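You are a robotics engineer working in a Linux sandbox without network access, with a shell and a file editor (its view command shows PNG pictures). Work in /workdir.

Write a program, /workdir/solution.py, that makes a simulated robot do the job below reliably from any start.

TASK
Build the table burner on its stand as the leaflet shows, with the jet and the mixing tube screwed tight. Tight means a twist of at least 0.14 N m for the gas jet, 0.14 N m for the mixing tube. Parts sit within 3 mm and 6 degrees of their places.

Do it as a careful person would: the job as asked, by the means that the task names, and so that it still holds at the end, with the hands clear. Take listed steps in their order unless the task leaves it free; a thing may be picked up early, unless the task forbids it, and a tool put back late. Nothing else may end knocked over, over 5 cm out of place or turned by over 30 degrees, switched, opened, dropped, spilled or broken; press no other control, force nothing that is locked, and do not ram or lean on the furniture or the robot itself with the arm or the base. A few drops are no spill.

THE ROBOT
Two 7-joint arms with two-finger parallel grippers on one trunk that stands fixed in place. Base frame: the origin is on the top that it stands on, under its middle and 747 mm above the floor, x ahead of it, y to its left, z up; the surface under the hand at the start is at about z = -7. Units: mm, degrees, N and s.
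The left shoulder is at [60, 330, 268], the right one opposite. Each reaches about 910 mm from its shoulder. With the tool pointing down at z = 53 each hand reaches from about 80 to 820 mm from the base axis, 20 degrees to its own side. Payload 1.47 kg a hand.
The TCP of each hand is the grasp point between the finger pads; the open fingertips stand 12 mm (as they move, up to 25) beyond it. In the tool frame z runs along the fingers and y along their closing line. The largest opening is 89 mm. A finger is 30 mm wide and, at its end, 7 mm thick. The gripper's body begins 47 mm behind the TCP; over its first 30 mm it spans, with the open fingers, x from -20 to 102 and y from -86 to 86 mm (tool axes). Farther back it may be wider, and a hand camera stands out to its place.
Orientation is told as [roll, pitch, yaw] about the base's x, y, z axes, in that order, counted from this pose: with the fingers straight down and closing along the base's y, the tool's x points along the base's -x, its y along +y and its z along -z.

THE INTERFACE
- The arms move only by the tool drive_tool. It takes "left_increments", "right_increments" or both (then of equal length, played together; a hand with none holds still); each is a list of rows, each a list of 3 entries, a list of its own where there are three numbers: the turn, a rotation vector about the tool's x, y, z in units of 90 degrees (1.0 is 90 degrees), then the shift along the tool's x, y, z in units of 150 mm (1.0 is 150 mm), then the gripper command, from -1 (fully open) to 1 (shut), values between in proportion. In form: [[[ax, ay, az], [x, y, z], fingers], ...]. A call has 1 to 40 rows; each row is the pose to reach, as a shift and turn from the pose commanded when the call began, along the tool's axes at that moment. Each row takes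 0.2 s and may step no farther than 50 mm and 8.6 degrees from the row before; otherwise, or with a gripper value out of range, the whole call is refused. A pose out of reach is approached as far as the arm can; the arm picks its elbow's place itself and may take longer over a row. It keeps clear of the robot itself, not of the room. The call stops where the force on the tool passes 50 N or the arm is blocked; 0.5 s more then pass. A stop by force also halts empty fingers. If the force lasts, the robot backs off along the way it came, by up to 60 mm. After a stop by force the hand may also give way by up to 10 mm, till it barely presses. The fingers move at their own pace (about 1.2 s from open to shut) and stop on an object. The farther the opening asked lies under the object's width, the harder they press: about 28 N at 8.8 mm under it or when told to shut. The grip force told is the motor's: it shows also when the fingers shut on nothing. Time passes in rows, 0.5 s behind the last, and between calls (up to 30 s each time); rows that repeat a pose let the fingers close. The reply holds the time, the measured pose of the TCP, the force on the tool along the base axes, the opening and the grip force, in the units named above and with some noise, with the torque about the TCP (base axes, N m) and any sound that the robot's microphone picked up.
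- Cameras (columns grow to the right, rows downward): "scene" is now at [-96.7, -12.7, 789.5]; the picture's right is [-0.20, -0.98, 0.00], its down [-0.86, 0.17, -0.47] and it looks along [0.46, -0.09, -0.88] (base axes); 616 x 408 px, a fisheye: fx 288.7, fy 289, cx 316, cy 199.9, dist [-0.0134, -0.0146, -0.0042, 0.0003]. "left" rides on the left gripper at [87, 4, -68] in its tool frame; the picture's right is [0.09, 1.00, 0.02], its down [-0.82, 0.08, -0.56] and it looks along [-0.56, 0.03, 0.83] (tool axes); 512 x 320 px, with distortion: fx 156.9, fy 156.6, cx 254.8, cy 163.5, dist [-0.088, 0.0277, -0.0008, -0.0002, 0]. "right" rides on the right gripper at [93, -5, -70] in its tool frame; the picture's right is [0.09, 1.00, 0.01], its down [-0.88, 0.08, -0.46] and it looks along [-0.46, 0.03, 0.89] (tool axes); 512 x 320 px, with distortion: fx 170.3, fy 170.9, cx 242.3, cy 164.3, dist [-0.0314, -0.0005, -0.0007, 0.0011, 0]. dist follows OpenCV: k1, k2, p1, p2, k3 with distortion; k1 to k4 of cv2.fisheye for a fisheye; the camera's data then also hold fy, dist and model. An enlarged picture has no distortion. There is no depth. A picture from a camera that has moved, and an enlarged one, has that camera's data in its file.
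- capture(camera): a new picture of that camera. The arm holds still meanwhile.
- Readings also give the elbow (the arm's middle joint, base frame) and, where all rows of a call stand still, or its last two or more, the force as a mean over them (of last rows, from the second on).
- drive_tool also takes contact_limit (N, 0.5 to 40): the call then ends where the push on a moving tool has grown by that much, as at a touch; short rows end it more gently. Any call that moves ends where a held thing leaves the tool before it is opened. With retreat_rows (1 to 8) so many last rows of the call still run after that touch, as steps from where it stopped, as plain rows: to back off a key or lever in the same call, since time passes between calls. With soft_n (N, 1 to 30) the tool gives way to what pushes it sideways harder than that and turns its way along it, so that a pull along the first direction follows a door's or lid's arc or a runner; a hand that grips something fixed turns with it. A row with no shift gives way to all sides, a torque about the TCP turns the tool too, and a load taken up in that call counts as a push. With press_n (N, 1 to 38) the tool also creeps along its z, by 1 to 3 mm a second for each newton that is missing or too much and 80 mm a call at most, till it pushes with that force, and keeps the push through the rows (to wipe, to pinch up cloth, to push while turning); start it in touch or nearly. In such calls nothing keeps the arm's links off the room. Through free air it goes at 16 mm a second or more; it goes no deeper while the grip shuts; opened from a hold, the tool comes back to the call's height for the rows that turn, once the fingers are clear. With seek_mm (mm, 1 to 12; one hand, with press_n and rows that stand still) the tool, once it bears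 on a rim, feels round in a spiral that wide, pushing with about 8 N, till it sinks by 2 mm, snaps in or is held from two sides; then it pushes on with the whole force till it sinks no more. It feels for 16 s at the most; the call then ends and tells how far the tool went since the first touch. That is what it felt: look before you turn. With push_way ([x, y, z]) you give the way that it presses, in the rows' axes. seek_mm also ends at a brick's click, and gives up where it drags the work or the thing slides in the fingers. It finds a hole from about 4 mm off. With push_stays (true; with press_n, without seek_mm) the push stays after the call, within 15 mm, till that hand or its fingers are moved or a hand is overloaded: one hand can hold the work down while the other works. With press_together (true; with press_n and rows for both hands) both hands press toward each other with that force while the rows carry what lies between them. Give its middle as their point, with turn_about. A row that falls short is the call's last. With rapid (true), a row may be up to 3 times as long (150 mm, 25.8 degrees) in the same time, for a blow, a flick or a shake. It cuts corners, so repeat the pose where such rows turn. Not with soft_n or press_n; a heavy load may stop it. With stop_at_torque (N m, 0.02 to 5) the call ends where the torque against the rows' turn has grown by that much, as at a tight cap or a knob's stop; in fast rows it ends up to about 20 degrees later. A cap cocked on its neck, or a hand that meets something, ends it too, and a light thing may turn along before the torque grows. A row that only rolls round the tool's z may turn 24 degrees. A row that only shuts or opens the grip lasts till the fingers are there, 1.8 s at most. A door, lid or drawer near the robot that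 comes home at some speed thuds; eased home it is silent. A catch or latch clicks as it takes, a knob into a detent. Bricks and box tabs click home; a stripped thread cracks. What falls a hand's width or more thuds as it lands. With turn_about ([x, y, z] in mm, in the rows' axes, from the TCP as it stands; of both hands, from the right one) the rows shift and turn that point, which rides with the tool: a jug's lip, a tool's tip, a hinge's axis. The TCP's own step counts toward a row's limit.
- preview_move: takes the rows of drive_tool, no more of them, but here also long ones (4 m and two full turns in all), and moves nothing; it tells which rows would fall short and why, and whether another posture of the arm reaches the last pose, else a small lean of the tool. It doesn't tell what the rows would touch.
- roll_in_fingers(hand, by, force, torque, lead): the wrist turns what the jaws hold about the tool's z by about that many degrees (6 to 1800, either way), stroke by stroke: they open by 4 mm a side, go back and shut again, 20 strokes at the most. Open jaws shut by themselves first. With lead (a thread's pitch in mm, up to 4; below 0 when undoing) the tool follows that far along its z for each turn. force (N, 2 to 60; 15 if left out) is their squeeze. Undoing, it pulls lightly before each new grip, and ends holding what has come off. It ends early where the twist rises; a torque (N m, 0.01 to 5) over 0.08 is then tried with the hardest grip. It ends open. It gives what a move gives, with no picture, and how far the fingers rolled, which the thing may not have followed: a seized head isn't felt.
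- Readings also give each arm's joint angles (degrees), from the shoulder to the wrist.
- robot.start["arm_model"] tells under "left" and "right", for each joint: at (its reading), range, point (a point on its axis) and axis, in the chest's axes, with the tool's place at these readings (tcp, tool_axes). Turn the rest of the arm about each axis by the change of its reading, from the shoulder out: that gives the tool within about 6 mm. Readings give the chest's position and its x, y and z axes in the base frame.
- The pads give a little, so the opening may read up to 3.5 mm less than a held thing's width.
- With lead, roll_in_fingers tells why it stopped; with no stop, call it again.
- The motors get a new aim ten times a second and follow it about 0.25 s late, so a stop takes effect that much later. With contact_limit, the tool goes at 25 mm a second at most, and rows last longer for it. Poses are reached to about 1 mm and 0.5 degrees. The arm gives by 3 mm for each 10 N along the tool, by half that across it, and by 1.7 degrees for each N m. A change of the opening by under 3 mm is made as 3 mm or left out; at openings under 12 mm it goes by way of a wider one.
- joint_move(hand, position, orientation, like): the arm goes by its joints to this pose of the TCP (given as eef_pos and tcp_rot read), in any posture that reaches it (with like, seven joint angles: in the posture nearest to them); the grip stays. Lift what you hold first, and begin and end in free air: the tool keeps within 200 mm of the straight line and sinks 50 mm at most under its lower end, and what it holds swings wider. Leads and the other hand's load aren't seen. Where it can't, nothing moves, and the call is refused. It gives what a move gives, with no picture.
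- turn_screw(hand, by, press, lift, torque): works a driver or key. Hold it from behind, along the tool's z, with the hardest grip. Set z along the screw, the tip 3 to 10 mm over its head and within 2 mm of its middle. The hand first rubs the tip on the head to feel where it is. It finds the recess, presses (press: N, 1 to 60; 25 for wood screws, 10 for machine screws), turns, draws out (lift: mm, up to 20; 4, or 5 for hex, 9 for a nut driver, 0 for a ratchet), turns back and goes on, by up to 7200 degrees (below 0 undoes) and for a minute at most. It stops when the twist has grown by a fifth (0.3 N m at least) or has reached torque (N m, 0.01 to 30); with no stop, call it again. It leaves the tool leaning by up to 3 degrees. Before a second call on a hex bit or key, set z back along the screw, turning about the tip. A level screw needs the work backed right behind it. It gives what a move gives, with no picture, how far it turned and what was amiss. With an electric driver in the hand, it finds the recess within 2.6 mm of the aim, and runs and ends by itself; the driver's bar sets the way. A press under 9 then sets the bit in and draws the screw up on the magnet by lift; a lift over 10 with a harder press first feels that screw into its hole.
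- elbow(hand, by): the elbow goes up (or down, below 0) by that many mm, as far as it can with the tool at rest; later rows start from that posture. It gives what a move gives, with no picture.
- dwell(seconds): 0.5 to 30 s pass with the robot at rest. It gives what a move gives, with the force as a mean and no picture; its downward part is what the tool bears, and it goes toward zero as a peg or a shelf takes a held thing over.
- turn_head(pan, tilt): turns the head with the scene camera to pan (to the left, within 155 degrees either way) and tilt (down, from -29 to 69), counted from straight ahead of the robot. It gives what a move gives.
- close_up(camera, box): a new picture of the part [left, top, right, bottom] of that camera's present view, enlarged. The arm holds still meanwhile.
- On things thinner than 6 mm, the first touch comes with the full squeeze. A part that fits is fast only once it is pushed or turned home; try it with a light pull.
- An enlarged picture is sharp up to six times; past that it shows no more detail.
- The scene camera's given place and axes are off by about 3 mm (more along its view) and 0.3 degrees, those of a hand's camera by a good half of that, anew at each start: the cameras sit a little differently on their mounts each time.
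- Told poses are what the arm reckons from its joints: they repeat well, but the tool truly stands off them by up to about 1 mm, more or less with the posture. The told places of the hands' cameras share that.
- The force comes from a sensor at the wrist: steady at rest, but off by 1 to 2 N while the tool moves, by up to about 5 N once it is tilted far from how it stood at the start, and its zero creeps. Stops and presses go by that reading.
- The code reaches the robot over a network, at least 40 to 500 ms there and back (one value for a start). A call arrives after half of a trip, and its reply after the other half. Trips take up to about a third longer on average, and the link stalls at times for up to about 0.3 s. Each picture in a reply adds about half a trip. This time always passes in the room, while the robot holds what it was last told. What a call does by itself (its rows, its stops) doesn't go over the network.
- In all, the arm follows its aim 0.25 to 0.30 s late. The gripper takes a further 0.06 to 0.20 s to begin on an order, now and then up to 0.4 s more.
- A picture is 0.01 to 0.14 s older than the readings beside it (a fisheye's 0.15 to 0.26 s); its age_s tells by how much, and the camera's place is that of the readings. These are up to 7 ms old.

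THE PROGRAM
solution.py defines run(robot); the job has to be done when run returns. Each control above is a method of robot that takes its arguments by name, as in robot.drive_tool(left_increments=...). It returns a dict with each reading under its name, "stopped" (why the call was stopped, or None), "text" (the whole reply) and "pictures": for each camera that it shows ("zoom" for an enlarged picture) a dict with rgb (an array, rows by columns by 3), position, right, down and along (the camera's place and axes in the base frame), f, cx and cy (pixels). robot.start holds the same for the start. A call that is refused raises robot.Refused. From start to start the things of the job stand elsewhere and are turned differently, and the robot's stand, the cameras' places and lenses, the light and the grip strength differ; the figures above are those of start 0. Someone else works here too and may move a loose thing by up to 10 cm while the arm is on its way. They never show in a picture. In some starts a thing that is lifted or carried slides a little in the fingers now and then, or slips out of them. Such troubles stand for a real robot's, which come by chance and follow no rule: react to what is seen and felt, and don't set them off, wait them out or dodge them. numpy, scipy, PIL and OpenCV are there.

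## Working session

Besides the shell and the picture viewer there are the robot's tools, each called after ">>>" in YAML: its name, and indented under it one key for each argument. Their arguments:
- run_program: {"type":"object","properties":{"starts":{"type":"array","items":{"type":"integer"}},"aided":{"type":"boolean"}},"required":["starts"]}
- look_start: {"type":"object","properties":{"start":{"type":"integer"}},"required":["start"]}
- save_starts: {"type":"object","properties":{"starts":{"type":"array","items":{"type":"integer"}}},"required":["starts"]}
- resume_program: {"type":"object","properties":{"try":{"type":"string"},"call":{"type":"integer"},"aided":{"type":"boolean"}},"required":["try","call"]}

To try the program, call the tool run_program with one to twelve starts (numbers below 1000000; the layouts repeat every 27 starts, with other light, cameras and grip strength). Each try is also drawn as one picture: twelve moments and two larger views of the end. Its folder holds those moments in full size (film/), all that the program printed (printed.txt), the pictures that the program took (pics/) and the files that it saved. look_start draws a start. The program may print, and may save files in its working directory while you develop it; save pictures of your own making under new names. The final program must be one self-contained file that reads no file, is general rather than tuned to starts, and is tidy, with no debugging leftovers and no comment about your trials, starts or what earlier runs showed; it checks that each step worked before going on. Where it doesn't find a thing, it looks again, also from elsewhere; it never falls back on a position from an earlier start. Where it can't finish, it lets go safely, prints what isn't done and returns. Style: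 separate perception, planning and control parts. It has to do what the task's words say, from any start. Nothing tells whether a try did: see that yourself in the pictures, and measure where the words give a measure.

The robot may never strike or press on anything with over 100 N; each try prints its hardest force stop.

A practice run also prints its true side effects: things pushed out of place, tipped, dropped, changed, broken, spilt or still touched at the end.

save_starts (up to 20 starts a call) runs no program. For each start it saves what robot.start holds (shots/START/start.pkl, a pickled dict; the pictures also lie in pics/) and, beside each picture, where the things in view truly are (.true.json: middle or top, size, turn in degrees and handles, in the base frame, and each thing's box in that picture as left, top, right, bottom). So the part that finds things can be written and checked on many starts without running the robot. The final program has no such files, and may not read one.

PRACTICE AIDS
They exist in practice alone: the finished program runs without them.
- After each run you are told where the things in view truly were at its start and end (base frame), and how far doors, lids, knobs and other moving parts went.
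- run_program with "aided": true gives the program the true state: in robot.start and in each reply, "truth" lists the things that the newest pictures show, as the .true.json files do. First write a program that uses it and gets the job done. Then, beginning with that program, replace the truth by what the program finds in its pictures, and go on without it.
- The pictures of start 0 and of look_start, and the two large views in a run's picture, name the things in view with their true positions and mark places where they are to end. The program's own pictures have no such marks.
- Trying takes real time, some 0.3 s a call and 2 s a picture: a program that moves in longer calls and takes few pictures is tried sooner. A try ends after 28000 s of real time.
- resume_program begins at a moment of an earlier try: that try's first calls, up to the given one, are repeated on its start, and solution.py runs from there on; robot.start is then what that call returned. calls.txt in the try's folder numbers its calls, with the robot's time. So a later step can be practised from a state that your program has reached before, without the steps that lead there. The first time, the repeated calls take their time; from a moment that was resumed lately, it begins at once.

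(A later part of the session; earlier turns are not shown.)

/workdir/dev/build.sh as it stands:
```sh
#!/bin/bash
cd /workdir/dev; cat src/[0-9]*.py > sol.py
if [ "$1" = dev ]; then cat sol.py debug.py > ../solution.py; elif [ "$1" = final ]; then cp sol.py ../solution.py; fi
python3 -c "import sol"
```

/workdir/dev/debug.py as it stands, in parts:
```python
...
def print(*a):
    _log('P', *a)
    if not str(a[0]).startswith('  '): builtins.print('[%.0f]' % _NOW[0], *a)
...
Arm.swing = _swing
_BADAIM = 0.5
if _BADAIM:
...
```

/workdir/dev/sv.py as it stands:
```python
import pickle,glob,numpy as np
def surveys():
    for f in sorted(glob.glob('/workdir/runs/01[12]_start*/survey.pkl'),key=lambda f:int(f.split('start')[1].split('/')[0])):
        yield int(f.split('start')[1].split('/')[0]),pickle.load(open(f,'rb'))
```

View /workdir/runs/025_start139/film/11_1302s.png

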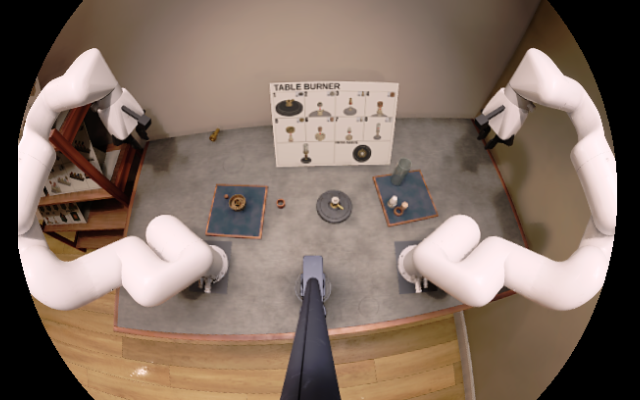

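```bash
cd /workdir/dev && sed -i 's/^_BADAIM = 0.5/_BADAIM = 0/' debug.py && grep -n "_BADAIM =\|_DROPS =" debug.py; sed -n 40,140p debug.py | cut -c1-260; grep -n "leaflet\|LEAF" ../runs/025_start139/log.txt | head -5; cat t5.py | head -50
```

```text
71:_BADAIM = 0
82:_DROPS = 0
        t = time.process_time(); r = f(*a, **k); after(r, time.process_time() - t, *a, **k); return r
    if owner: setattr(owner, name, g)
    else: globals()[name] = g
def _ax(a): return 'az %.0f tilt %.1f' % (math.degrees(math.atan2(a[1], a[0])), angle_between(a, UP))
def _init(r, t, self, part, scale): self.name = part.name; self.scale = scale
_wrap(Solid, '__init__', _init)
def _vinit(r, t, self, picture, correction=None): self.picture = picture
_wrap(View, '__init__', _vinit)
def _loc(r, t, view, solid, guess, reach, slack, screens=()):
    who = sys._getframe(2).f_code.co_name
    _log(f' LOC{len(_REC)}', who, solid.name, 'score %.2f' % r.score, 'foot', r.pose.origin, 'd', solid.middle(r.pose) - solid.middle(guess), _ax(r.pose.axis), 'dang %.1f' % angle_between(guess.axis, r.pose.axis))
    _REC.append(dict(who=who, pic=dict(view.picture, rgb=np.uint8(view.rgb)), cam=(view.camera.origin, view.camera.axes), part=solid.name, scale=solid.scale, guess=(guess.origin, guess.axes), pose=(r.pose.origin, r.pose.axes), score=r.score, reach=reach, slack
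                     screens=[(s.name, p.origin, p.axes) for s, p in screens], tools={s: (a.tool.origin, a.tool.axes, a.opening) for s, a in _JOB[0].motion.arms.items()}))
_wrap(None, 'locate', _loc)
_wrap(None, 'calibrate', lambda r, t, *a: _log(' CAL', r[0], 'scale %.4f' % r[1], *[c.origin for c in r[2]], 'miss %.2f' % r[3]))
_wrap(None, 'locate_any_way_up', lambda r, t, *a: _log(' ANY %.2f' % r.score, r.pose.origin, _ax(r.pose.axis)))
_wrap(None, 'find_holes', lambda r, t, *a: _log(' HOLES %.2f' % r.score, _ax(r.pose.axes[:, 0])))
def _find(r, t, self, part, *a, **k):
    if r.pose is not self.bench.poses.get(part) or r.score < .42: _log(' FIND', part.name, r.pose.origin, _ax(r.pose.axis), '%.2f %.1fs' % (r.score, t))
_wrap(Survey, 'find', _find)
def _gr(r, t, self, part, *a, **k):
    m = r[0] if r else None
    _log(' GRASPS', part.name, len(r), '%.1fs' % t, m and f'{m.side} cost {m.cost:.1f} w {m.grip.width:.1f} slant {angle_between(m.grip.in_hand.axis, -UP):.0f} lean {angle_between(m.goal.axis, -UP):.0f} camup {m.goal.axes[2, 0]:.1f} fit {m.grip.for_fitting} {m
_wrap(Planner, 'grasps', _gr)
_wrap(Lookout, 'inspect_grip', lambda r, t, self, arm: _log(' INHAND', arm.grip.in_hand.origin, arm.grip.in_hand.axis * 57.3))
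_wrap(Arm, 'carry', lambda r, t, self, q: _log(' CARRIED', np.round(self.posture - q)))
_sw = Arm.swing
def _swing(self, q):
    if self.grip: _log(' SWING-LOADED', np.round(self.posture - q), 'dist %.0f' % self.tool.distance_to(self.chain.tool(q)))
    _sw(self, q)
Arm.swing = _swing
_BADAIM = 0
if _BADAIM:
    _lw = Job._lower; _bad = set()
    def _lower(self, arm, aim):
        part = arm.grip.part
        if part not in _bad:
            _bad.add(part); g = np.random.default_rng()
            if g.random() < (_BADAIM if part is MANTLE else 0.15):
                aim = g.uniform(1.8, 3) * direction(g.choice((0, 0, 180)) + g.uniform(-40, 40))[:2]; print('TEST bad aim', part.name, aim)
        return _lw(self, arm, aim)
    Job._lower = _lower
_DROPS = 0
if _DROPS:
    _df = Arm._drive_freely; _dropped = set(); _rng = np.random.default_rng()
    def _dropper(self, rows):
        if self.grip and sys._getframe(1).f_code.co_name == 'carry' and self.grip.part not in _dropped and len(rows) > 5:
            _dropped.add(self.grip.part)
            if _rng.random() < _DROPS:
                k = _rng.integers(1, min(len(rows) - 3, 12)); g = 1 - 2 * (self.grip.width + 8) / 89
                self._drive(rows[:k] + [[a, b, g] for a, b, _ in rows[k:k + 4]]); self.asked_opening = self.grip.width + 8
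                raise Setback(f'TEST DROP of the {self.grip.part.name} at {np.round(self.tool.origin)}')
        _df(self, rows)
    Arm._drive_freely = _dropper
_JOB = []
_wrap(Job, '__init__', lambda r, t, self, *a: _JOB.append(self))
_run = run
def run(robot):
    t = time.time()
    try: _run(_Spy(robot))
    except Exception: _log(traceback.format_exc()); builtins.print(traceback.format_exc()[-700:])
    builtins.print('real %.0f s, cpu %.0f s, sim %.0f s' % (time.time() - t, time.process_time(), _NOW[0]))
    pickle.dump(_REC, open('rec.pkl', 'wb'))
from sol import *
from sv import surveys
import time,pickle,sys
np.set_printoptions(precision=0,suppress=True,linewidth=200)
GT=pickle.load(open('gt.pkl','rb'))
def setup(n,s):
    v=View(stitch(s['z4']));T={t['name']:t for t in s['truth']}
    b=Bench();b.scale=T['burner stand']['size'][0]/124;b.table=T['burner stand']['foot_top_z'][0]
    L=T['table burner leaflet'];b.leaflet=Slab(Frame(np.r_[L['centre'][:2],b.table],turn_about(UP,L['yaw']+90)),L['size'][1],L['size'][0])
    b.boards=[Slab(Frame(np.r_[B['centre'][:2],b.table],turn_about(UP,B['yaw'])),200*b.scale,200*b.scale) for B in [x for x in s['truth'] if 'board' in x['name']][-2:]]
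    off=np.r_[(GT[n,STAND.name][0]-T['burner stand']['centre'])[:2],0]
    S=Survey(v,b)
    for part in (STAND,)+BUILD_ORDER:
        t=T[part.name];a=GT[n,part.name][1];a=direction(math.degrees(math.atan2(a[1],a[0])),t['tilt']);so=b.solid(part);c=np.array(t['centre'],float)
        lvl=c[2]-so.depth_under_middle(a)-b.table
        if abs(lvl)<2: c[2]-=lvl
        elif abs(lvl-10*b.scale)<2: c[2]-=lvl-10*b.scale
        b.poses[part]=so.centred(c,a);S.account_for(part,Frame.along(*GT[n,part.name]))
    for part in (RING,PEG): b.poses[part]=max(S.sightings(part,[0]),key=lambda x:x.score).pose.shifted(-off)
    st=s['start'];ch={sd:Chain(st['arm_model'][sd],Frame(np.array(st['chest position']))) for sd in SIDES}
    q={sd:np.array(s[sd][sd+'_joint angles']) for sd in SIDES}
    return b,Planner(b,ch,q.get),q
if __name__=='__main__':
  for n,s in itertools.islice(surveys(),int(sys.argv[1]),None,2):
    b,P,q=setup(n,s);line=[]
    for part in BUILD_ORDER:
        t0=time.time();m=next(iter(P.grasps(part)),None);t1=time.time()
        if m is None: print(n,part.name,'NONE',round(t1-t0,1));continue
        rs=[]
        if 1:
            try: r=len(P.route(m.side,m.posture,hand_balls(89,12)))
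            except Setback: r='X'
        old=dict(b.poses);b.built=list(BUILD_ORDER[:BUILD_ORDER.index(part)])
        f=P.fittings(m.side,m.grip) if m.grip.for_fitting else P.set_downs(m.side,m.grip)
        sw=P.in_the_sweep(part) if part.threaded else []
        b.poses[part]=Frame(b.seat(part))
        sh=f' sh{P.screw_holds(part)[0].cost:.1f}' if part.threaded else ''
        b.built.append(part)
        if sw: print(n,part.name,'SWEEP',[p.name for p in sw])
        if m.grip.for_fitting and m.cost<5.5 and r!='X' and f: line.append(f'{m.side[0]}{m.cost:.1f}/{f[0].cost:.1f}{sh}');continue
        sd=f[0]
        print(n,part.name[-7:],m.side[0],f'cost {m.cost:.1f} fit {m.grip.for_fitting:d} w {m.grip.width:.0f} slant {angle_between(m.grip.in_hand.axis,-UP):.0f} tilt {angle_between(m.goal.axis,-UP):.0f} camup {m.goal.axes[2,0]:.1f}','route',r,f'sd {sd.cost:.1f} {angle_between((sd.goal@m.grip.in_hand).axis,UP):.0f} t {t1-t0:.1f}')
    if n<4: print(n,*line)
```

```bash
cd /workdir && cat dev/src/50_control.py
```

```text
# ----------------------------------------------------------------------------------------------
# Control: the calls to the robot, and what its replies tell.
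# ----------------------------------------------------------------------------------------------

TOOL_AT_ZERO = np.diag([-1.0, 1.0, -1.0])


class Camera:
    """Takes enlarged pictures of places in the room."""

    def __init__(self, robot, name):
        self.robot, self.name, self.lens = robot, name, robot.start["pictures"][name]
        self.correction = Frame(np.zeros(3))

    def enlarge(self, frame, point, reach):
        """A picture of all within reach of the point, with the camera standing at frame."""
        facing = Frame.along(point, point - frame.origin, frame.axes[:, 0])
        local = frame.to_local(facing.to_world(reach * np.array([direction(angle) for angle in range(0, 360, 45)])))
        off_axis = np.minimum(np.arctan2(np.hypot(local[:, 0], local[:, 1]), local[:, 2]), 1.1)
        radius = off_axis if self.lens["model"] == "fisheye" else np.tan(off_axis)
        radius = radius * (1 + self.lens["dist"][0] * np.minimum(radius, 1) ** 2)
        pixels = (self.lens["cx"], self.lens["cy"]) + self.lens["f"] * radius[:, None] * unit(local[:, :2])
        size = np.array(self.lens["rgb"].shape[1::-1])
        low = np.clip(pixels.min(0), 0, size - 24)
        box = [int(edge) for edge in (*low, *np.clip(pixels.max(0), low + 24, size))]
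        return self.robot.close_up(camera=self.name, box=box)["pictures"]["zoom"]


class Arm:
    """One arm with its gripper and hand camera."""

    def __init__(self, robot, side):
        start = robot.start
        self.robot, self.side, self.camera = robot, side, Camera(robot, side)
        self.chain = Chain(start["arm_model"][side],
                           Frame(np.array(start["chest position"]), np.array(start["chest axes"]).T))
        self._read(start)
        self.asked_opening, self.grip = self.opening, None
        self.mount = self.tool.inverse() @ camera_frame(self.camera.lens)

    def _read(self, reply):
        """Takes in a reply's readings; returns why the call was stopped, if it was."""
        def reading(name):
            return np.array(reply[f"{self.side}_{name}"], float)

        turn = Rotation.from_euler("xyz", reading("tcp_rot"), degrees=True).as_matrix()
        self.tool = Frame(reading("eef_pos"), turn @ TOOL_AT_ZERO)
        self.posture, self.force = reading("joint angles"), reading("ft_force")
        self.opening, self.squeeze = float(reading("grip_width")), float(reading("grasp_force"))
        return reply["stopped"]

    def _call(self, control, **arguments):
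        try:
            return self._read(control(**arguments))
        except self.robot.Refused as refusal:
            raise NoWay(f"the robot refused a move: {refusal}") from refusal

    def _row(self, goal, share=1.0):
        fingers = float(np.clip(1 - 2 * self.asked_opening / FULL_OPENING, -1, 1))
        return [(self.tool.turn_to(goal) * share / 90).tolist(),
                (self.tool.to_local(goal.origin) * share / 150).tolist(), fingers]

    def _rows(self, goal, step):
        count = int(np.clip(math.ceil(max(self.tool.distance_to(goal) / step, self.tool.angle_to(goal) / 6)), 1, 38))
        return [self._row(goal, share) for share in np.arange(1, count + 1) / count]

    def _drive(self, rows, **options):
        return self._call(self.robot.drive_tool, **{f"{self.side}_increments": rows}, **options)

    def _drive_freely(self, rows):
        stopped = self._drive(rows + rows[-1:])
        if stopped:
            raise Setback(f"the {self.side} hand was stopped: {stopped}")

    def _can_drive(self, rows):
        return "fall short" not in self.robot.preview_move(**{f"{self.side}_increments": rows})["text"]

    def holds(self):
        return self.squeeze > 3

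    def settle(self, seconds=0.5):
        self._call(self.robot.dwell, seconds=seconds)

    def can_glide(self, goal):
        return self._can_drive(self._rows(goal, 30))

    def glide(self, goal, step=25.0):
        """Moves the tool in a straight line through free air."""
        for leeway in (1.5, 4):
            self._drive_freely(self._rows(goal, step))
            if self.tool.distance_to(goal) < leeway:
                return
        raise Setback(f"the {self.side} hand fell short")

    def feel(self, goal, force, step):
        """Moves the tool in a straight line, but stops at a push of that force; tells whether it stopped."""
        rows = self._rows(goal, step)
        return bool(self._drive(rows + rows[-1:], contact_limit=force))

    def swing(self, posture):
        """Goes to a posture by the joints."""
        goal = self.chain.tool(posture)
        orientation = Rotation.from_matrix(goal.axes @ TOOL_AT_ZERO).as_euler("xyz", degrees=True)
        stopped = self._call(self.robot.joint_move, hand=self.side, position=goal.origin.tolist(),
                             orientation=orientation.tolist(), like=[float(angle) for angle in posture])
        if stopped or self.tool.distance_to(goal) > 10:
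            raise Setback(f"the {self.side} arm was stopped: {stopped}")

    def carry(self, posture):
        """Follows the way of a swing at a gentle pace, as far as rows can; tells whether that led to the posture."""
        way = [self.chain.tool(between) for between in np.linspace(self.posture, posture, 300)]
        paces = np.cumsum([max(a.distance_to(b) / 14, a.angle_to(b) / 6) for a, b in zip(way, way[1:])])
        stops = [way[k + 1] for k in np.searchsorted(paces, np.arange(1, paces[-1]))] + way[-1:]
        for first in range(0, len(stops), 25):
            rows = [self._row(stop) for stop in stops[first:first + 25]]
            if not self._can_drive(rows):
                break
            self._drive_freely(rows)
        return abs(self.posture - posture).max() < 10 and self.tool.distance_to(way[-1]) < 5

    def set_opening(self, opening):
        self.asked_opening = min(opening, FULL_OPENING)
        self._drive(self._rows(self.tool, 1) * 3)

    def screw(self, angle, torque):
        """Turns what stands between the jaws on its thread; tells whether the twist rose to the torque."""
        stopped = self._call(self.robot.roll_in_fingers, hand=self.side, by=angle, torque=torque,
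                             lead=math.copysign(THREAD_PITCH, angle))
        self.asked_opening = self.opening
        return "rose to the torque" in (stopped or "")

    def look(self, point, reach):
        return View(self.camera.enlarge(self.tool @ self.mount, point, reach), self.camera.correction)


class Motion:
    """Carries out the planner's moves, with one arm at work and the other out of the way."""

    def __init__(self, robot, bench):
        self.bench, self.arms = bench, {side: Arm(robot, side) for side in SIDES}
        self.planner = Planner(bench, {side: arm.chain for side, arm in self.arms.items()},
                               lambda side: self.arms[side].posture)

    def _load(self, arm):
        """The balls that cover the hand and what it holds, and the held part."""
        balls = hand_balls(arm.opening, fingertip_reach(arm.opening))
        if not arm.grip:
            return balls, None
        return np.r_[balls, solid_balls(self.bench.solid(arm.grip.part), arm.grip.in_hand)], arm.grip.part

    def travel(self, arm, posture, gently=True):
        """Goes to a posture by a clear route; with a load gently, wherever that is possible."""
        for stop in self.planner.route(arm.side, posture, *self._load(arm)):
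            if not (arm.grip and gently):
                arm.swing(stop)
            elif not arm.carry(stop):
                self.travel(arm, stop, gently=False)

    def park(self, *arms):
        """Swings the arms to the sides, where they hide nothing from the scene camera."""
        for arm in arms or self.arms.values():
            goal = np.r_[PARK_POSTURE, np.clip(arm.posture[6], -150, 150)]
            if abs(goal - arm.posture)[:6].max() < 10:
                continue
            if self.bench.leaflet:
                self.travel(arm, goal)
            else:
                arm.swing(goal)

    def enter(self, moves, purpose):
        """Goes to the entry of the first move that works out; returns the arm and that move."""
        tried = []
        for move in moves:
            if len(tried) == 8:
                break
            if any(side == move.side and abs(posture - move.posture).max() < 15 for side, posture in tried):
                continue
            tried.append((move.side, move.posture))
            arm = self.arms[move.side]
            self.park(*(other for other in self.arms.values() if other is not arm))
            with contextlib.suppress(NoWay):
                self._go_to_entry(arm, move)
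                if move.goal is move.entry or arm.can_glide(move.goal):
                    return arm, move
        raise NoWay(f"neither arm can {purpose}")

    def _go_to_entry(self, arm, move):
        distance, angle = arm.tool.distance_to(move.entry), arm.tool.angle_to(move.entry)
        if distance > 20 or angle > 20 or abs(arm.posture - move.posture).max() > 25:
            self.travel(arm, move.posture)
            arm.settle()
        elif distance > 3 or angle > 2:
            arm.glide(move.entry)

    def withdraw(self, arm):
        """Takes the hand straight out of the work: upward with a load, else back along its fingers."""
        balls, part = self._load(arm)
        arm.glide(self.planner.way_out(arm.tool, balls, UP if part else -arm.tool.axis, part), 12)

    def release(self, arm):
        arm.set_opening(arm.grip.width + JAW_PLAY)
        arm.grip = None
        self.withdraw(arm)
```

```bash
cd /workdir/dev && ./build.sh dev && export OMP_NUM_THREADS=1 OPENBLAS_NUM_THREADS=1 && cat sv.py | head -20 && cat > /tmp/w.py <<'E'
from sv import surveys
import numpy as np
for n,s in surveys():
    T={t['name']:t for t in s['truth']}
    if n==0: print(list(T)); print(T['table burner leaflet']); print(s.keys())
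    L=T['table burner leaflet']; print(n,L['centre'],L['yaw'],L['size'])
E
PYTHONPATH=. python3 /tmp/w.py
```

```text
import pickle,glob,numpy as np
def surveys():
    for f in sorted(glob.glob('/workdir/runs/01[12]_start*/survey.pkl'),key=lambda f:int(f.split('start')[1].split('/')[0])):
        yield int(f.split('start')[1].split('/')[0]),pickle.load(open(f,'rb'))
['burner stand', 'air shutter', 'pierced gallery', 'clay burner head', 'tall mantle', 'glass chimney', 'gas jet', 'mixing tube', 'table burner parts board', 'table burner leaflet']
{'name': 'table burner leaflet', 'centre': [577.0, -22.0, 136.0], 'size': [452.0, 207.0, 286.0], 'yaw': -95.0, 'tilt': 0, 'foot_top_z': [-7.0, 279.0]}
dict_keys(['start', 'truth', 'left', 'right', 'full', 'z4'])
0 [577.0, -22.0, 136.0] -95.0 [452.0, 207.0, 286.0]
1 [608.0, -93.0, 127.0] -93.0 [413.0, 189.0, 261.0]
3 [591.0, -21.0, 134.0] -77.0 [427.0, 196.0, 270.0]
4 [528.0, -74.0, 133.0] -88.0 [423.0, 194.0, 267.0]
5 [569.0, -71.0, 136.0] -89.0 [430.0, 197.0, 272.0]
6 [601.0, -11.0, 137.0] -85.0 [434.0, 199.0, 274.0]
7 [587.0, 15.0, 113.0] -87.0 [388.0, 178.0, 245.0]
8 [613.0, -22.0, 135.0] -84.0 [431.0, 198.0, 272.0]
9 [527.0, 8.0, 129.0] -84.0 [437.0, 200.0, 276.0]
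10 [580.0, -19.0, 137.0] -87.0 [443.0, 203.0, 280.0]
11 [596.0, 69.0, 124.0] -83.0 [414.0, 190.0, 262.0]
13 [611.0, 3.0, 138.0] -91.0 [454.0, 208.0, 287.0]
42 [535.0, -76.0, 128.0] -90.0 [425.0, 195.0, 269.0]
43 [597.0, -49.0, 123.0] -93.0 [409.0, 187.0, 258.0]
45 [524.0, 127.0, 133.0] -85.0 [444.0, 204.0, 280.0]
46 [587.0, 3.0, 136.0] -88.0 [436.0, 200.0, 275.0]
47 [506.0, -34.0, 130.0] -100.0 [421.0, 193.0, 266.0]
49 [534.0, -68.0, 128.0] -93.0 [408.0, 187.0, 258.0]
50 [644.0, -80.0, 115.0] -84.0 [389.0, 178.0, 246.0]
51 [527.0, -74.0, 126.0] -96.0 [408.0, 187.0, 258.0]
52 [512.0, 80.0, 135.0] -87.0 [440.0, 202.0, 278.0]
53 [609.0, -22.0, 127.0] -99.0 [429.0, 197.0, 271.0]
```

```bash
cd /workdir/dev && export OMP_NUM_THREADS=1 OPENBLAS_NUM_THREADS=1 && sed -n 1,125p src/30_perception.py
```

```text
# ----------------------------------------------------------------------------------------------
# Perception: the edges that a solid of revolution would show are matched with a picture's edges.
# ----------------------------------------------------------------------------------------------

class Solid:
    """A part at its true size."""

    def __init__(self, part, scale):
        self.corners, self.holes = scale * np.array(part.outline, float), scale * np.array(part.holes)
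        self.sides = np.roll(self.corners, -1, 0) - self.corners
        ways = unit(self.sides)
        self.sharp = (np.sum(ways * np.roll(ways, 1, 0), 1) < 0.94) & (self.corners[:, 0] > 0)
        self.radius, self.length = self.corners.max(0)
        self.extent = math.hypot(self.radius, self.length / 2)
        self.opaque = part.tint is not GLASS
        self.faint_edge = 0.025 if self.opaque else 0.01

    def middle(self, pose):
        return pose.at(self.length / 2)

    def centred(self, middle, axis):
        return Frame.along(middle - axis * self.length / 2, axis)

    def reversed(self, pose):
        return Frame.along(pose.at(self.length), -pose.axis, pose.axes[:, 0])

    def depth_under_middle(self, axis):
        """How far the lowest point lies under the middle of the axis."""
        radii, heights = self.corners.T
        return float(np.max(radii * np.hypot(axis[0], axis[1]) - (heights - self.length / 2) * axis[2]))

    def distance(self, pose, points):
        """How far each point is from its surface; bores and hollows count as filled."""
        local = pose.to_local(points)
        radial, height = np.hypot(local[..., :1], local[..., 1:2]), local[..., 2:]
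        outer = self.sides[:, 1] > 0.9
        starts, ends = self.corners[outer], (self.corners + self.sides)[outer]
        sideways = radial - np.maximum(starts[:, 0], ends[:, 0])
        lengthwise = np.maximum(starts[:, 1] - height, height - ends[:, 1])
        outside = np.hypot(np.maximum(sideways, 0), np.maximum(lengthwise, 0))
        return np.min(outside + np.minimum(np.maximum(sideways, lengthwise), 0), axis=-1)

    def hides(self, pose, points, eye):
        """Which points it hides from the eye: their rays are cut with the cone of each side."""
        corners, sides, points = self.corners, self.sides, pose.to_local(points)
        rays = unit(pose.to_local(eye) - points)
        rise = np.where(abs(sides[:, 1]) < 1e-3, 1e-3, sides[:, 1])
        slope = sides[:, 0] / rise
        radius, growth = corners[:, 0] + slope * (points[:, 2:] - corners[:, 1]), slope * rays[:, 2:]
        a = np.sum(rays[:, :2] ** 2, 1, keepdims=True) - growth ** 2
        b = np.sum(points[:, :2] * rays[:, :2], 1, keepdims=True) - radius * growth
        c = np.sum(points[:, :2] ** 2, 1, keepdims=True) - radius ** 2
        square = b * b - a * c
        travel = (np.multiply.outer((-1, 1), np.sqrt(np.maximum(square, 0))) - b) / (a + 1e-15)
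        share = (points[:, 2:] + travel * rays[:, 2:] - corners[:, 1]) / rise
        return np.any((square >= 0) & (travel > 0.3) & (share >= 0) & (share <= 1), axis=(0, 2))

    def edges(self, pose, eye, step, screens=()):
        """Points on the rims and silhouettes that the eye sees past the screens, and the edges' directions."""
        facing = pose.facing(eye - pose.origin)
        eye_out, _, eye_up = facing.to_local(eye)
        rims = self.corners[self.sharp]
        rim, share = spread_evenly(np.clip(2 * np.pi * rims[:, 0] / step, 8, 160))
        round_angle = 2 * np.pi * share

        walls = self.sides[:, 1] > 1.5
        starts, sides = self.corners[walls], self.sides[walls]
        grazing = (starts[:, 0] + (eye_up - starts[:, 1]) * sides[:, 0] / sides[:, 1]) / max(eye_out, 1e-6)
        wall, share = spread_evenly(np.ceil(2 * np.hypot(*sides.T) / step) * (abs(grazing) < 1))
        on_wall, wall_angle = starts[wall] + share[:, None] * sides[wall], np.arccos(grazing[wall])

        section, angle = np.r_[rims[rim], on_wall, on_wall], np.r_[round_angle, wall_angle, -wall_angle]
        lengthwise = np.r_[np.zeros((len(rim), 2)), sides[wall], sides[wall]]
        around = np.arange(len(angle)) < len(rim)
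        cos, sin = np.cos(angle), np.sin(angle)
        points = facing.to_world(np.c_[section[:, 0] * cos, section[:, 0] * sin, section[:, 1]])
        ways = np.c_[lengthwise[:, 0] * cos - around * sin, lengthwise[:, 0] * sin + around * cos, lengthwise[:, 1]]
        ways = unit(ways) @ facing.axes.T

        foreshortening = np.linalg.norm(np.cross(ways, unit(points - eye)), axis=1)
        evenly = np.diff(np.floor(np.cumsum(foreshortening)), prepend=0) > 0
        points, ways = points[evenly], ways[evenly]
        hidden = self.hides(pose, points, eye) & (self.opaque | (facing.to_local(points)[:, 0] < 0))
        for solid, place in screens:
            hidden |= solid.opaque & solid.hides(place, points, eye)
        return points[~hidden], ways[~hidden]


def spread_evenly(counts):
    """For so many samples on each item: the item's index and the share along it, for every sample."""
    counts = counts.astype(int)
    items = np.repeat(np.arange(len(counts)), counts)
    return items, (np.arange(len(items)) - (np.cumsum(counts) - counts)[items] + 0.5) / counts[items]


class View:
    """An undistorted picture, its camera's pose and its field of oriented edges."""
    BINS = 12               # edge directions told apart in a scan

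    def __init__(self, picture, correction=Frame(np.zeros(3))):
        self.rgb = picture["rgb"]
        self.camera = camera_frame(picture) @ correction
        self.eye = self.camera.origin
        self.focal, self.centre = picture["f"], np.array([picture["cx"], picture["cy"]])
        self.size = np.array(self.rgb.shape[1::-1])
        smooth = cv2.GaussianBlur(self.rgb.astype(np.float32), (0, 0), 0.8)
        level = 32 * (cv2.GaussianBlur(smooth, (0, 0), 6) + 40)
        dx, dy = cv2.Scharr(smooth, -1, 1, 0) / level, cv2.Scharr(smooth, -1, 0, 1) / level
        doubled = np.dstack([(dx * dx - dy * dy).mean(2), 2 * (dx * dy).mean(2)])
        contrast = np.sqrt(np.linalg.norm(doubled, axis=2)) + 1e-6
        self.field = doubled / contrast[..., None]
        self.ridges = contrast * (contrast > 0.8 * cv2.dilate(contrast, np.ones((3, 3))))
        self._attention, self._widened = 1.0, {}

    def project(self, points):
        local = self.camera.to_local(points)
        return self.centre + self.focal * local[..., :2] / np.maximum(local[..., 2:], 1)

    def cast(self, pixels, height):
        """Where the rays through pixels meet a level plane."""
        rays = np.c_[(pixels - self.centre) / self.focal, np.ones(len(pixels))] @ self.camera.axes.T
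        return self.eye + rays * (height - self.eye[2]) / rays[:, 2:]

    def shows(self, points):
        pixels = self.project(points)
```

>>> run_program:
  starts: [152,153,154,155,156,157,158,159,160,161,162,163]

```text
start 152: the program ran to its end; ended at 702 s after 345 calls; force stops 0; side effects: none; picture: runs/026_start152/film.png
truly, at the start (base frame, mm): burner stand middle [314.0, 75.0, 24.0], turned 117.0 degrees; air shutter middle [335.0, 337.0, 18.0], turned -66.0 degrees; pierced gallery middle [430.0, 342.0, 25.0], turned 76.0 degrees; clay burner head middle [367.0, -274.0, 21.0], turned -136.0 degrees; tall mantle middle [330.0, -324.0, 33.0], turned -18.0 degrees; glass chimney middle [368.0, -165.0, 60.0], turned -169.0 degrees; gas jet middle [346.0, 204.0, 9.0], turned -38.0 degrees; mixing tube middle [313.0, 410.0, 20.0], turned 55.0 degrees; table burner parts board middle [350.0, -229.0, 8.0], turned -121.0 degrees; table burner leaflet middle [586.0, 26.0, 127.0], turned -95.0 degrees; table burner parts board middle [340.0, 353.0, 9.0], turned -103.0 degrees
truly, at the end (base frame, mm): burner stand middle [298.0, 139.0, 24.0], turned 118.0 degrees; air shutter middle [298.0, 139.0, 73.0], turned -102.0 degrees; pierced gallery middle [298.0, 139.0, 114.0], turned 36.0 degrees; tall mantle middle [298.0, 139.0, 162.0], turned 23.0 degrees; glass chimney middle [298.0, 139.0, 166.0], turned -138.0 degrees; gas jet middle [298.0, 139.0, 50.0], turned 43.0 degrees; mixing tube middle [298.0, 139.0, 83.0], turned 78.0 degrees; table burner parts board middle [340.0, 353.0, 9.0], turned -103.0 degrees; table burner parts board middle [350.0, -229.0, 8.0], turned -121.0 degrees
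[48] Setback: the left hand's camera has too few views of the stand.
[702] The burner is built.
real 892 s, cpu 101 s, sim 702 s

start 153: the program ran to its end; ended at 666 s after 321 calls; force stops 0; side effects: none; picture: runs/026_start153/film.png
truly, at the start (base frame, mm): burner stand middle [186.0, 111.0, 20.0], turned 166.0 degrees; air shutter middle [185.0, 226.0, 4.0], turned 76.0 degrees; pierced gallery middle [344.0, 308.0, 22.0], turned -28.0 degrees; clay burner head middle [275.0, -185.0, 17.0], turned 32.0 degrees; tall mantle middle [255.0, -99.0, 31.0], turned 107.0 degrees; glass chimney middle [359.0, -223.0, 61.0], turned -74.0 degrees; gas jet middle [206.0, 302.0, 14.0], turned 90.0 degrees; mixing tube middle [419.0, 432.0, 6.0], turned -43.0 degrees; table burner leaflet middle [524.0, 127.0, 133.0], turned -85.0 degrees; table burner parts board middle [237.0, 376.0, 5.0], turned -85.0 degrees; table burner parts board middle [277.0, -184.0, 2.0], turned -95.0 degrees
truly, at the end (base frame, mm): burner stand middle [186.0, 110.0, 20.0], turned 166.0 degrees; air shutter middle [186.0, 111.0, 74.0], turned 10.0 degrees; pierced gallery middle [186.0, 111.0, 120.0], turned -37.0 degrees; tall mantle middle [186.0, 110.0, 173.0], turned 147.0 degrees; glass chimney middle [186.0, 111.0, 177.0], turned -35.0 degrees; gas jet middle [186.0, 110.0, 50.0], turned -14.0 degrees; mixing tube middle [186.0, 110.0, 85.0], turned 100.0 degrees; table burner parts board middle [237.0, 376.0, 5.0], turned -85.0 degrees; table burner parts board middle [277.0, -184.0, 2.0], turned -95.0 degrees
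[666] The burner is built.
real 819 s, cpu 84 s, sim 666 s

start 154: the program ran to its end; ended at 808 s after 422 calls; force stops 0; side effects: none; picture: runs/026_start154/film.png
truly, at the start (base frame, mm): burner stand middle [314.0, -39.0, 23.0], turned 39.0 degrees; air shutter middle [304.0, 261.0, 17.0], turned 80.0 degrees; pierced gallery middle [361.0, 336.0, 25.0], turned 52.0 degrees; clay burner head middle [390.0, -231.0, 20.0], turned 17.0 degrees; tall mantle middle [277.0, -334.0, 32.0], turned 151.0 degrees; glass chimney middle [388.0, -65.0, 22.0], turned -25.0 degrees; gas jet middle [259.0, 177.0, 8.0], turned 150.0 degrees; mixing tube middle [392.0, 252.0, 19.0], turned -140.0 degrees; table burner parts board middle [328.0, 322.0, 9.0], turned -96.0 degrees; table burner leaflet middle [587.0, 3.0, 136.0], turned -88.0 degrees; table burner parts board middle [347.0, -248.0, 7.0], turned -92.0 degrees
truly, at the end (base frame, mm): burner stand middle [314.0, -39.0, 23.0], turned 39.0 degrees; air shutter middle [314.0, -39.0, 71.0], turned 80.0 degrees; pierced gallery middle [314.0, -39.0, 112.0], turned 5.0 degrees; clay burner head middle [314.0, -40.0, 132.0], turned 33.0 degrees; tall mantle middle [315.0, -40.0, 160.0], turned 81.0 degrees; glass chimney middle [314.0, -39.0, 164.0], turned 145.0 degrees; gas jet middle [314.0, -39.0, 49.0], turned -117.0 degrees; mixing tube middle [314.0, -39.0, 81.0], turned 169.0 degrees; table burner parts board middle [328.0, 322.0, 9.0], turned -96.0 degrees; table burner parts board middle [347.0, -248.0, 7.0], turned -92.0 degrees
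[274] Setback: the right hand was stopped: stopped in row 7 (right hand): the held thing left the tool; the commanded pose is now the measured one.
[738] Setback: the right hand was stopped: stopped in row 6 (right hand): the held thing left the tool; the commanded pose is now the measured one.
[808] The burner is built.
real 993 s, cpu 145 s, sim 808 s

start 155: the program ran to its end; ended at 607 s after 305 calls; force stops 0; side effects: none; picture: runs/026_start155/film.png
truly, at the start (base frame, mm): burner stand middle [253.0, 10.0, 23.0], turned -60.0 degrees; air shutter middle [238.0, 175.0, 7.0], turned -113.0 degrees; pierced gallery middle [337.0, 369.0, 25.0], turned -64.0 degrees; clay burner head middle [241.0, -335.0, 20.0], turned -80.0 degrees; tall mantle middle [206.0, -194.0, 33.0], turned 161.0 degrees; glass chimney middle [335.0, -300.0, 61.0], turned -19.0 degrees; gas jet middle [258.0, 241.0, 18.0], turned 89.0 degrees; mixing tube middle [401.0, 407.0, 9.0], turned 53.0 degrees; table burner leaflet middle [506.0, -34.0, 130.0], turned -100.0 degrees; table burner parts board middle [278.0, 315.0, 8.0], turned -108.0 degrees
truly, at the end (base frame, mm): burner stand middle [253.0, 10.0, 23.0], turned -60.0 degrees; air shutter middle [253.0, 10.0, 74.0], turned -145.0 degrees; pierced gallery middle [253.0, 10.0, 118.0], turned -134.0 degrees; tall mantle middle [252.0, 9.0, 168.0], turned -162.0 degrees; glass chimney middle [253.0, 9.0, 172.0], turned 1.0 degrees; gas jet middle [253.0, 10.0, 51.0], turned 167.0 degrees; mixing tube middle [253.0, 10.0, 85.0], turned -145.0 degrees; table burner parts board middle [278.0, 315.0, 8.0], turned -108.0 degrees; table burner parts board middle [243.0, -283.0, 6.0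], turned -87.0 degrees
[607] The burner is built.
real 784 s, cpu 73 s, sim 607 s

start 156: the program ran to its end; ended at 800 s after 358 calls; force stops 0; side effects: none; picture: runs/026_start156/film.png
truly, at the start (base frame, mm): burner stand middle [297.0, -72.0, 25.0], turned -62.0 degrees; air shutter middle [334.0, 103.0, 8.0], turned -86.0 degrees; pierced gallery middle [363.0, 354.0, 27.0], turned -157.0 degrees; clay burner head middle [240.0, -294.0, 22.0], turned -4.0 degrees; tall mantle middle [305.0, -324.0, 36.0], turned -128.0 degrees; glass chimney middle [393.0, -221.0, 67.0], turned -1.0 degrees; gas jet middle [228.0, 155.0, 19.0], turned 141.0 degrees; mixing tube middle [373.0, 147.0, 9.0], turned -107.0 degrees; table burner leaflet middle [551.0, -39.0, 122.0], turned -88.0 degrees; table burner parts board middle [297.0, 270.0, 9.0], turned -82.0 degrees; table burner parts board middle [311.0, -298.0, 7.0], turned -91.0 degrees
truly, at the end (base frame, mm): burner stand middle [297.0, -72.0, 25.0], turned -62.0 degrees; air shutter middle [297.0, -71.0, 81.0], turned -46.0 degrees; pierced gallery middle [297.0, -72.0, 128.0], turned 131.0 degrees; clay burner head middle [297.0, -72.0, 151.0], turned 5.0 degrees; tall mantle middle [298.0, -72.0, 183.0], turned -128.0 degrees; glass chimney middle [297.0, -72.0, 187.0], turned 19.0 degrees; gas jet middle [297.0, -72.0, 55.0], turned 90.0 degrees; mixing tube middle [297.0, -72.0, 92.0], turned -135.0 degrees; table burner parts board middle [311.0, -298.0, 7.0], turned -91.0 degrees; table burner parts board middle [297.0, 270.0, 9.0], turned -82.0 degrees
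[565] Setback: the left hand was stopped: stopped in row 6 (left hand): the held thing left the tool; the commanded pose is now the measured one.
[800] The burner is built.
real 957 s, cpu 105 s, sim 800 s

start 157: the program ran to its end; ended at 615 s after 296 calls; force stops 0; side effects: none; picture: runs/026_start157/film.png
truly, at the start (base frame, mm): burner stand middle [234.0, -6.0, 27.0], turned 127.0 degrees; air shutter middle [325.0, 258.0, 20.0], turned 102.0 degrees; pierced gallery middle [405.0, 414.0, 29.0], turned 133.0 degrees; clay burner head middle [172.0, -187.0, 23.0], turned 16.0 degrees; tall mantle middle [206.0, -299.0, 37.0], turned -151.0 degrees; glass chimney middle [301.0, -216.0, 69.0], turned -26.0 degrees; gas jet middle [279.0, 212.0, 21.0], turned -108.0 degrees; mixing tube middle [294.0, 378.0, 22.0], turned 109.0 degrees; table burner leaflet middle [534.0, -68.0, 128.0], turned -93.0 degrees; table burner parts board middle [323.0, 312.0, 11.0], turned -91.0 degrees; table burner parts board middle [247.0, -268.0, 8.0], turned -85.0 degrees
truly, at the end (base frame, mm): burner stand middle [234.0, -6.0, 27.0], turned 127.0 degrees; air shutter middle [234.0, -6.0, 83.0], turned 24.0 degrees; pierced gallery middle [234.0, -6.0, 130.0], turned 44.0 degrees; clay burner head middle [234.0, -6.0, 153.0], turned 16.0 degrees; tall mantle middle [234.0, -6.0, 185.0], turned 180.0 degrees; glass chimney middle [234.0, -5.0, 189.0], turned -15.0 degrees; gas jet middle [234.0, -6.0, 58.0], turned 85.0 degrees; mixing tube middle [234.0, -6.0, 94.0], turned -156.0 degrees; table burner parts board middle [323.0, 313.0, 11.0], turned -91.0 degrees; table burner parts board middle [247.0, -268.0, 8.0], turned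 -85.0 degrees
[615] The burner is built.
real 768 s, cpu 82 s, sim 615 s

start 158: the program ran to its end; ended at 673 s after 333 calls; force stops 0; side effects: none; picture: runs/026_start158/film.png
truly, at the start (base frame, mm): burner stand middle [373.0, -86.0, 20.0], turned -32.0 degrees; air shutter middle [346.0, 63.0, 3.0], turned 41.0 degrees; pierced gallery middle [419.0, 138.0, 22.0], turned 39.0 degrees; clay burner head middle [277.0, -341.0, 17.0], turned 123.0 degrees; tall mantle middle [453.0, -378.0, 31.0], turned -24.0 degrees; glass chimney middle [389.0, -293.0, 62.0], turned 2.0 degrees; gas jet middle [285.0, 185.0, 14.0], turned 127.0 degrees; mixing tube middle [445.0, 195.0, 11.0], turned -35.0 degrees; table burner parts board middle [382.0, -390.0, 2.0], turned -82.0 degrees; table burner parts board middle [322.0, 203.0, 4.0], turned -82.0 degrees; table burner leaflet middle [644.0, -80.0, 115.0], turned -84.0 degrees
truly, at the end (base frame, mm): burner stand middle [373.0, -86.0, 20.0], turned -32.0 degrees; air shutter middle [373.0, -86.0, 76.0], turned 24.0 degrees; pierced gallery middle [374.0, -86.0, 122.0], turned 19.0 degrees; clay burner head middle [374.0, -86.0, 145.0], turned 163.0 degrees; tall mantle middle [373.0, -86.0, 176.0], turned 6.0 degrees; glass chimney middle [373.0, -86.0, 181.0], turned 23.0 degrees; gas jet middle [373.0, -86.0, 51.0], turned -116.0 degrees; mixing tube middle [373.0, -86.0, 87.0], turned 29.0 degrees; table burner parts board middle [382.0, -390.0, 2.0], turned -82.0 degrees; table burner parts board middle [322.0, 203.0, 4.0], turned -82.0 degrees
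[439] Setback: the right hand was stopped: stopped in row 5 (right hand): the held thing left the tool; the commanded pose is now the measured one.
[673] The burner is built.
real 824 s, cpu 80 s, sim 673 s

start 159: the program ran to its end; ended at 692 s after 323 calls; force stops 0; side effects: none; picture: runs/026_start159/film.png
truly, at the start (base frame, mm): burner stand middle [286.0, -50.0, 23.0], turned 153.0 degrees; air shutter middle [255.0, 139.0, 7.0], turned -1.0 degrees; pierced gallery middle [407.0, 218.0, 25.0], turned 98.0 degrees; clay burner head middle [165.0, -201.0, 10.0], turned -150.0 degrees; tall mantle middle [209.0, -252.0, 33.0], turned 90.0 degrees; glass chimney middle [286.0, -344.0, 62.0], turned 173.0 degrees; gas jet middle [332.0, 255.0, 17.0], turned 0.0 degrees; mixing tube middle [435.0, 288.0, 19.0], turned 71.0 degrees; table burner leaflet middle [527.0, -74.0, 126.0], turned -96.0 degrees; table burner parts board middle [347.0, 333.0, 8.0], turned -105.0 degrees; table burner parts board middle [280.0, -280.0, 6.0], turned -99.0 degrees
truly, at the end (base frame, mm): burner stand middle [286.0, -50.0, 23.0], turned 153.0 degrees; air shutter middle [286.0, -50.0, 75.0], turned -69.0 degrees; pierced gallery middle [287.0, -50.0, 119.0], turned 58.0 degrees; tall mantle middle [291.0, -52.0, 169.0], turned 81.0 degrees; glass chimney middle [291.0, -50.0, 173.0], turned 133.0 degrees; gas jet middle [286.0, -50.0, 51.0], turned -17.0 degrees; mixing tube middle [286.0, -50.0, 85.0], turned 22.0 degrees; table burner parts board middle [347.0, 333.0, 8.0], turned -105.0 degrees; table burner parts board middle [280.0, -280.0, 6.0], turned -99.0 degrees
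[671] Setback: the glass chimney does not sit right.
[691] The burner is built.
real 879 s, cpu 93 s, sim 691 s

start 160: the program ran to its end; ended at 883 s after 356 calls; force stops 0; side effects: none; picture: runs/026_start160/film.png
truly, at the start (base frame, mm): burner stand middle [251.0, 21.0, 20.0], turned -40.0 degrees; air shutter middle [207.0, 297.0, 15.0], turned 147.0 degrees; pierced gallery middle [238.0, 385.0, 22.0], turned 30.0 degrees; clay burner head middle [273.0, -222.0, 17.0], turned 29.0 degrees; tall mantle middle [288.0, -141.0, 30.0], turned 42.0 degrees; glass chimney middle [324.0, -205.0, 57.0], turned -88.0 degrees; gas jet middle [232.0, 208.0, 6.0], turned 34.0 degrees; mixing tube middle [374.0, 418.0, 7.0], turned 4.0 degrees; table burner leaflet middle [512.0, 80.0, 135.0], turned -87.0 degrees; table burner parts board middle [257.0, 357.0, 6.0], turned -88.0 degrees; table burner parts board middle [248.0, -212.0, 4.0], turned -88.0 degrees
truly, at the end (base frame, mm): burner stand middle [264.0, 83.0, 20.0], turned -39.0 degrees; air shutter middle [264.0, 83.0, 69.0], turned 124.0 degrees; pierced gallery middle [263.0, 83.0, 110.0], turned 0.0 degrees; tall mantle middle [264.0, 83.0, 158.0], turned 92.0 degrees; glass chimney middle [264.0, 83.0, 162.0], turned -47.0 degrees; gas jet middle [264.0, 83.0, 47.0], turned 133.0 degrees; mixing tube middle [264.0, 83.0, 79.0], turned -55.0 degrees; table burner parts board middle [257.0, 357.0, 6.0], turned -88.0 degrees; table burner parts board middle [248.0, -212.0, 4.0], turned -88.0 degrees
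[56] Setback: the left hand's camera has too few views of the stand.
[883] The burner is built.
real 995 s, cpu 94 s, sim 883 s

start 161: the program ran to its end; ended at 637 s after 321 calls; force stops 0; side effects: none; picture: runs/026_start161/film.png
truly, at the start (base frame, mm): burner stand middle [380.0, 42.0, 19.0], turned 45.0 degrees; air shutter middle [391.0, 186.0, 13.0], turned -104.0 degrees; pierced gallery middle [496.0, 281.0, 21.0], turned -53.0 degrees; clay burner head middle [257.0, -313.0, 16.0], turned -128.0 degrees; tall mantle middle [325.0, -344.0, 29.0], turned -114.0 degrees; glass chimney middle [314.0, -177.0, 59.0], turned -51.0 degrees; gas jet middle [321.0, 211.0, 13.0], turned -111.0 degrees; mixing tube middle [373.0, 293.0, 15.0], turned -167.0 degrees; table burner parts board middle [394.0, 266.0, 3.0], turned -94.0 degrees; table burner leaflet middle [609.0, -21.0, 127.0], turned -99.0 degrees; table burner parts board middle [295.0, -253.0, 1.0], turned -101.0 degrees
truly, at the end (base frame, mm): burner stand middle [381.0, 42.0, 19.0], turned 45.0 degrees; air shutter middle [381.0, 42.0, 72.0], turned -131.0 degrees; pierced gallery middle [381.0, 41.0, 117.0], turned -93.0 degrees; clay burner head middle [381.0, 42.0, 139.0], turned -100.0 degrees; tall mantle middle [381.0, 42.0, 170.0], turned -53.0 degrees; glass chimney middle [381.0, 41.0, 174.0], turned -31.0 degrees; gas jet middle [381.0, 42.0, 48.0], turned -4.0 degrees; mixing tube middle [381.0, 42.0, 83.0], turned -132.0 degrees; table burner parts board middle [394.0, 266.0, 3.0], turned -94.0 degrees; table burner parts board middle [295.0, -253.0, 1.0], turned -101.0 degrees
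[637] The burner is built.
real 803 s, cpu 95 s, sim 637 s

start 162: the program ran to its end; ended at 712 s after 329 calls; force stops 0; side effects: none; picture: runs/026_start162/film.png
truly, at the start (base frame, mm): burner stand middle [297.0, 18.0, 21.0], turned 103.0 degrees; air shutter middle [322.0, 223.0, 14.0], turned -93.0 degrees; pierced gallery middle [430.0, 190.0, 12.0], turned -142.0 degrees; clay burner head middle [285.0, -149.0, 18.0], turned -117.0 degrees; tall mantle middle [212.0, -274.0, 31.0], turned -31.0 degrees; glass chimney middle [344.0, -182.0, 62.0], turned -96.0 degrees; gas jet middle [324.0, 278.0, 15.0], turned 174.0 degrees; mixing tube middle [168.0, 278.0, 6.0], turned 32.0 degrees; table burner parts board middle [360.0, 313.0, 5.0], turned -120.0 degrees; table burner leaflet middle [577.0, -22.0, 136.0], turned -95.0 degrees; table burner parts board middle [263.0, -242.0, 3.0], turned -91.0 degrees
truly, at the end (base frame, mm): burner stand middle [297.0, 18.0, 21.0], turned 103.0 degrees; air shutter middle [298.0, 19.0, 76.0], turned -125.0 degrees; pierced gallery middle [298.0, 18.0, 123.0], turned 178.0 degrees; clay burner head middle [298.0, 18.0, 146.0], turned -78.0 degrees; tall mantle middle [297.0, 17.0, 178.0], turned -11.0 degrees; glass chimney middle [298.0, 18.0, 182.0], turned -86.0 degrees; gas jet middle [297.0, 18.0, 51.0], turned -169.0 degrees; mixing tube middle [297.0, 18.0, 88.0], turned 145.0 degrees; table burner parts board middle [360.0, 313.0, 5.0], turned -120.0 degrees; table burner parts board middle [263.0, -242.0, 3.0], turned -91.0 degrees
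[97] Setback: the gas jet has moved.
[711] The burner is built.
real 837 s, cpu 80 s, sim 711 s

start 163: the program ran to its end; ended at 693 s after 303 calls; force stops 0; side effects: none; picture: runs/026_start163/film.png
truly, at the start (base frame, mm): burner stand middle [287.0, -107.0, 23.0], turned -163.0 degrees; air shutter middle [346.0, 78.0, 7.0], turned 0.0 degrees; pierced gallery middle [430.0, 346.0, 18.0], turned 73.0 degrees; clay burner head middle [348.0, -447.0, 20.0], turned 2.0 degrees; tall mantle middle [319.0, -373.0, 33.0], turned 175.0 degrees; glass chimney middle [407.0, -292.0, 64.0], turned 97.0 degrees; gas jet middle [273.0, 133.0, 17.0], turned -64.0 degrees; mixing tube middle [435.0, 261.0, 17.0], turned 52.0 degrees; table burner parts board middle [334.0, -357.0, 5.0], turned -74.0 degrees; table burner leaflet middle [608.0, -93.0, 127.0], turned -93.0 degrees; table burner parts board middle [338.0, 219.0, 8.0], turned -90.0 degrees
truly, at the end (base frame, mm): burner stand middle [287.0, -107.0, 23.0], turned -163.0 degrees; air shutter middle [287.0, -107.0, 77.0], turned -22.0 degrees; pierced gallery middle [288.0, -107.0, 123.0], turned 9.0 degrees; clay burner head middle [288.0, -107.0, 145.0], turned 62.0 degrees; tall mantle middle [288.0, -107.0, 176.0], turned -125.0 degrees; glass chimney middle [289.0, -107.0, 180.0], turned 167.0 degrees; gas jet middle [287.0, -107.0, 53.0], turned 151.0 degrees; mixing tube middle [287.0, -107.0, 88.0], turned -112.0 degrees; table burner parts board middle [333.0, -357.0, 5.0], turned -74.0 degrees; table burner parts board middle [338.0, 219.0, 8.0], turned -90.0 degrees
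[693] The burner is built.
real 865 s, cpu 97 s, sim 693 s
```

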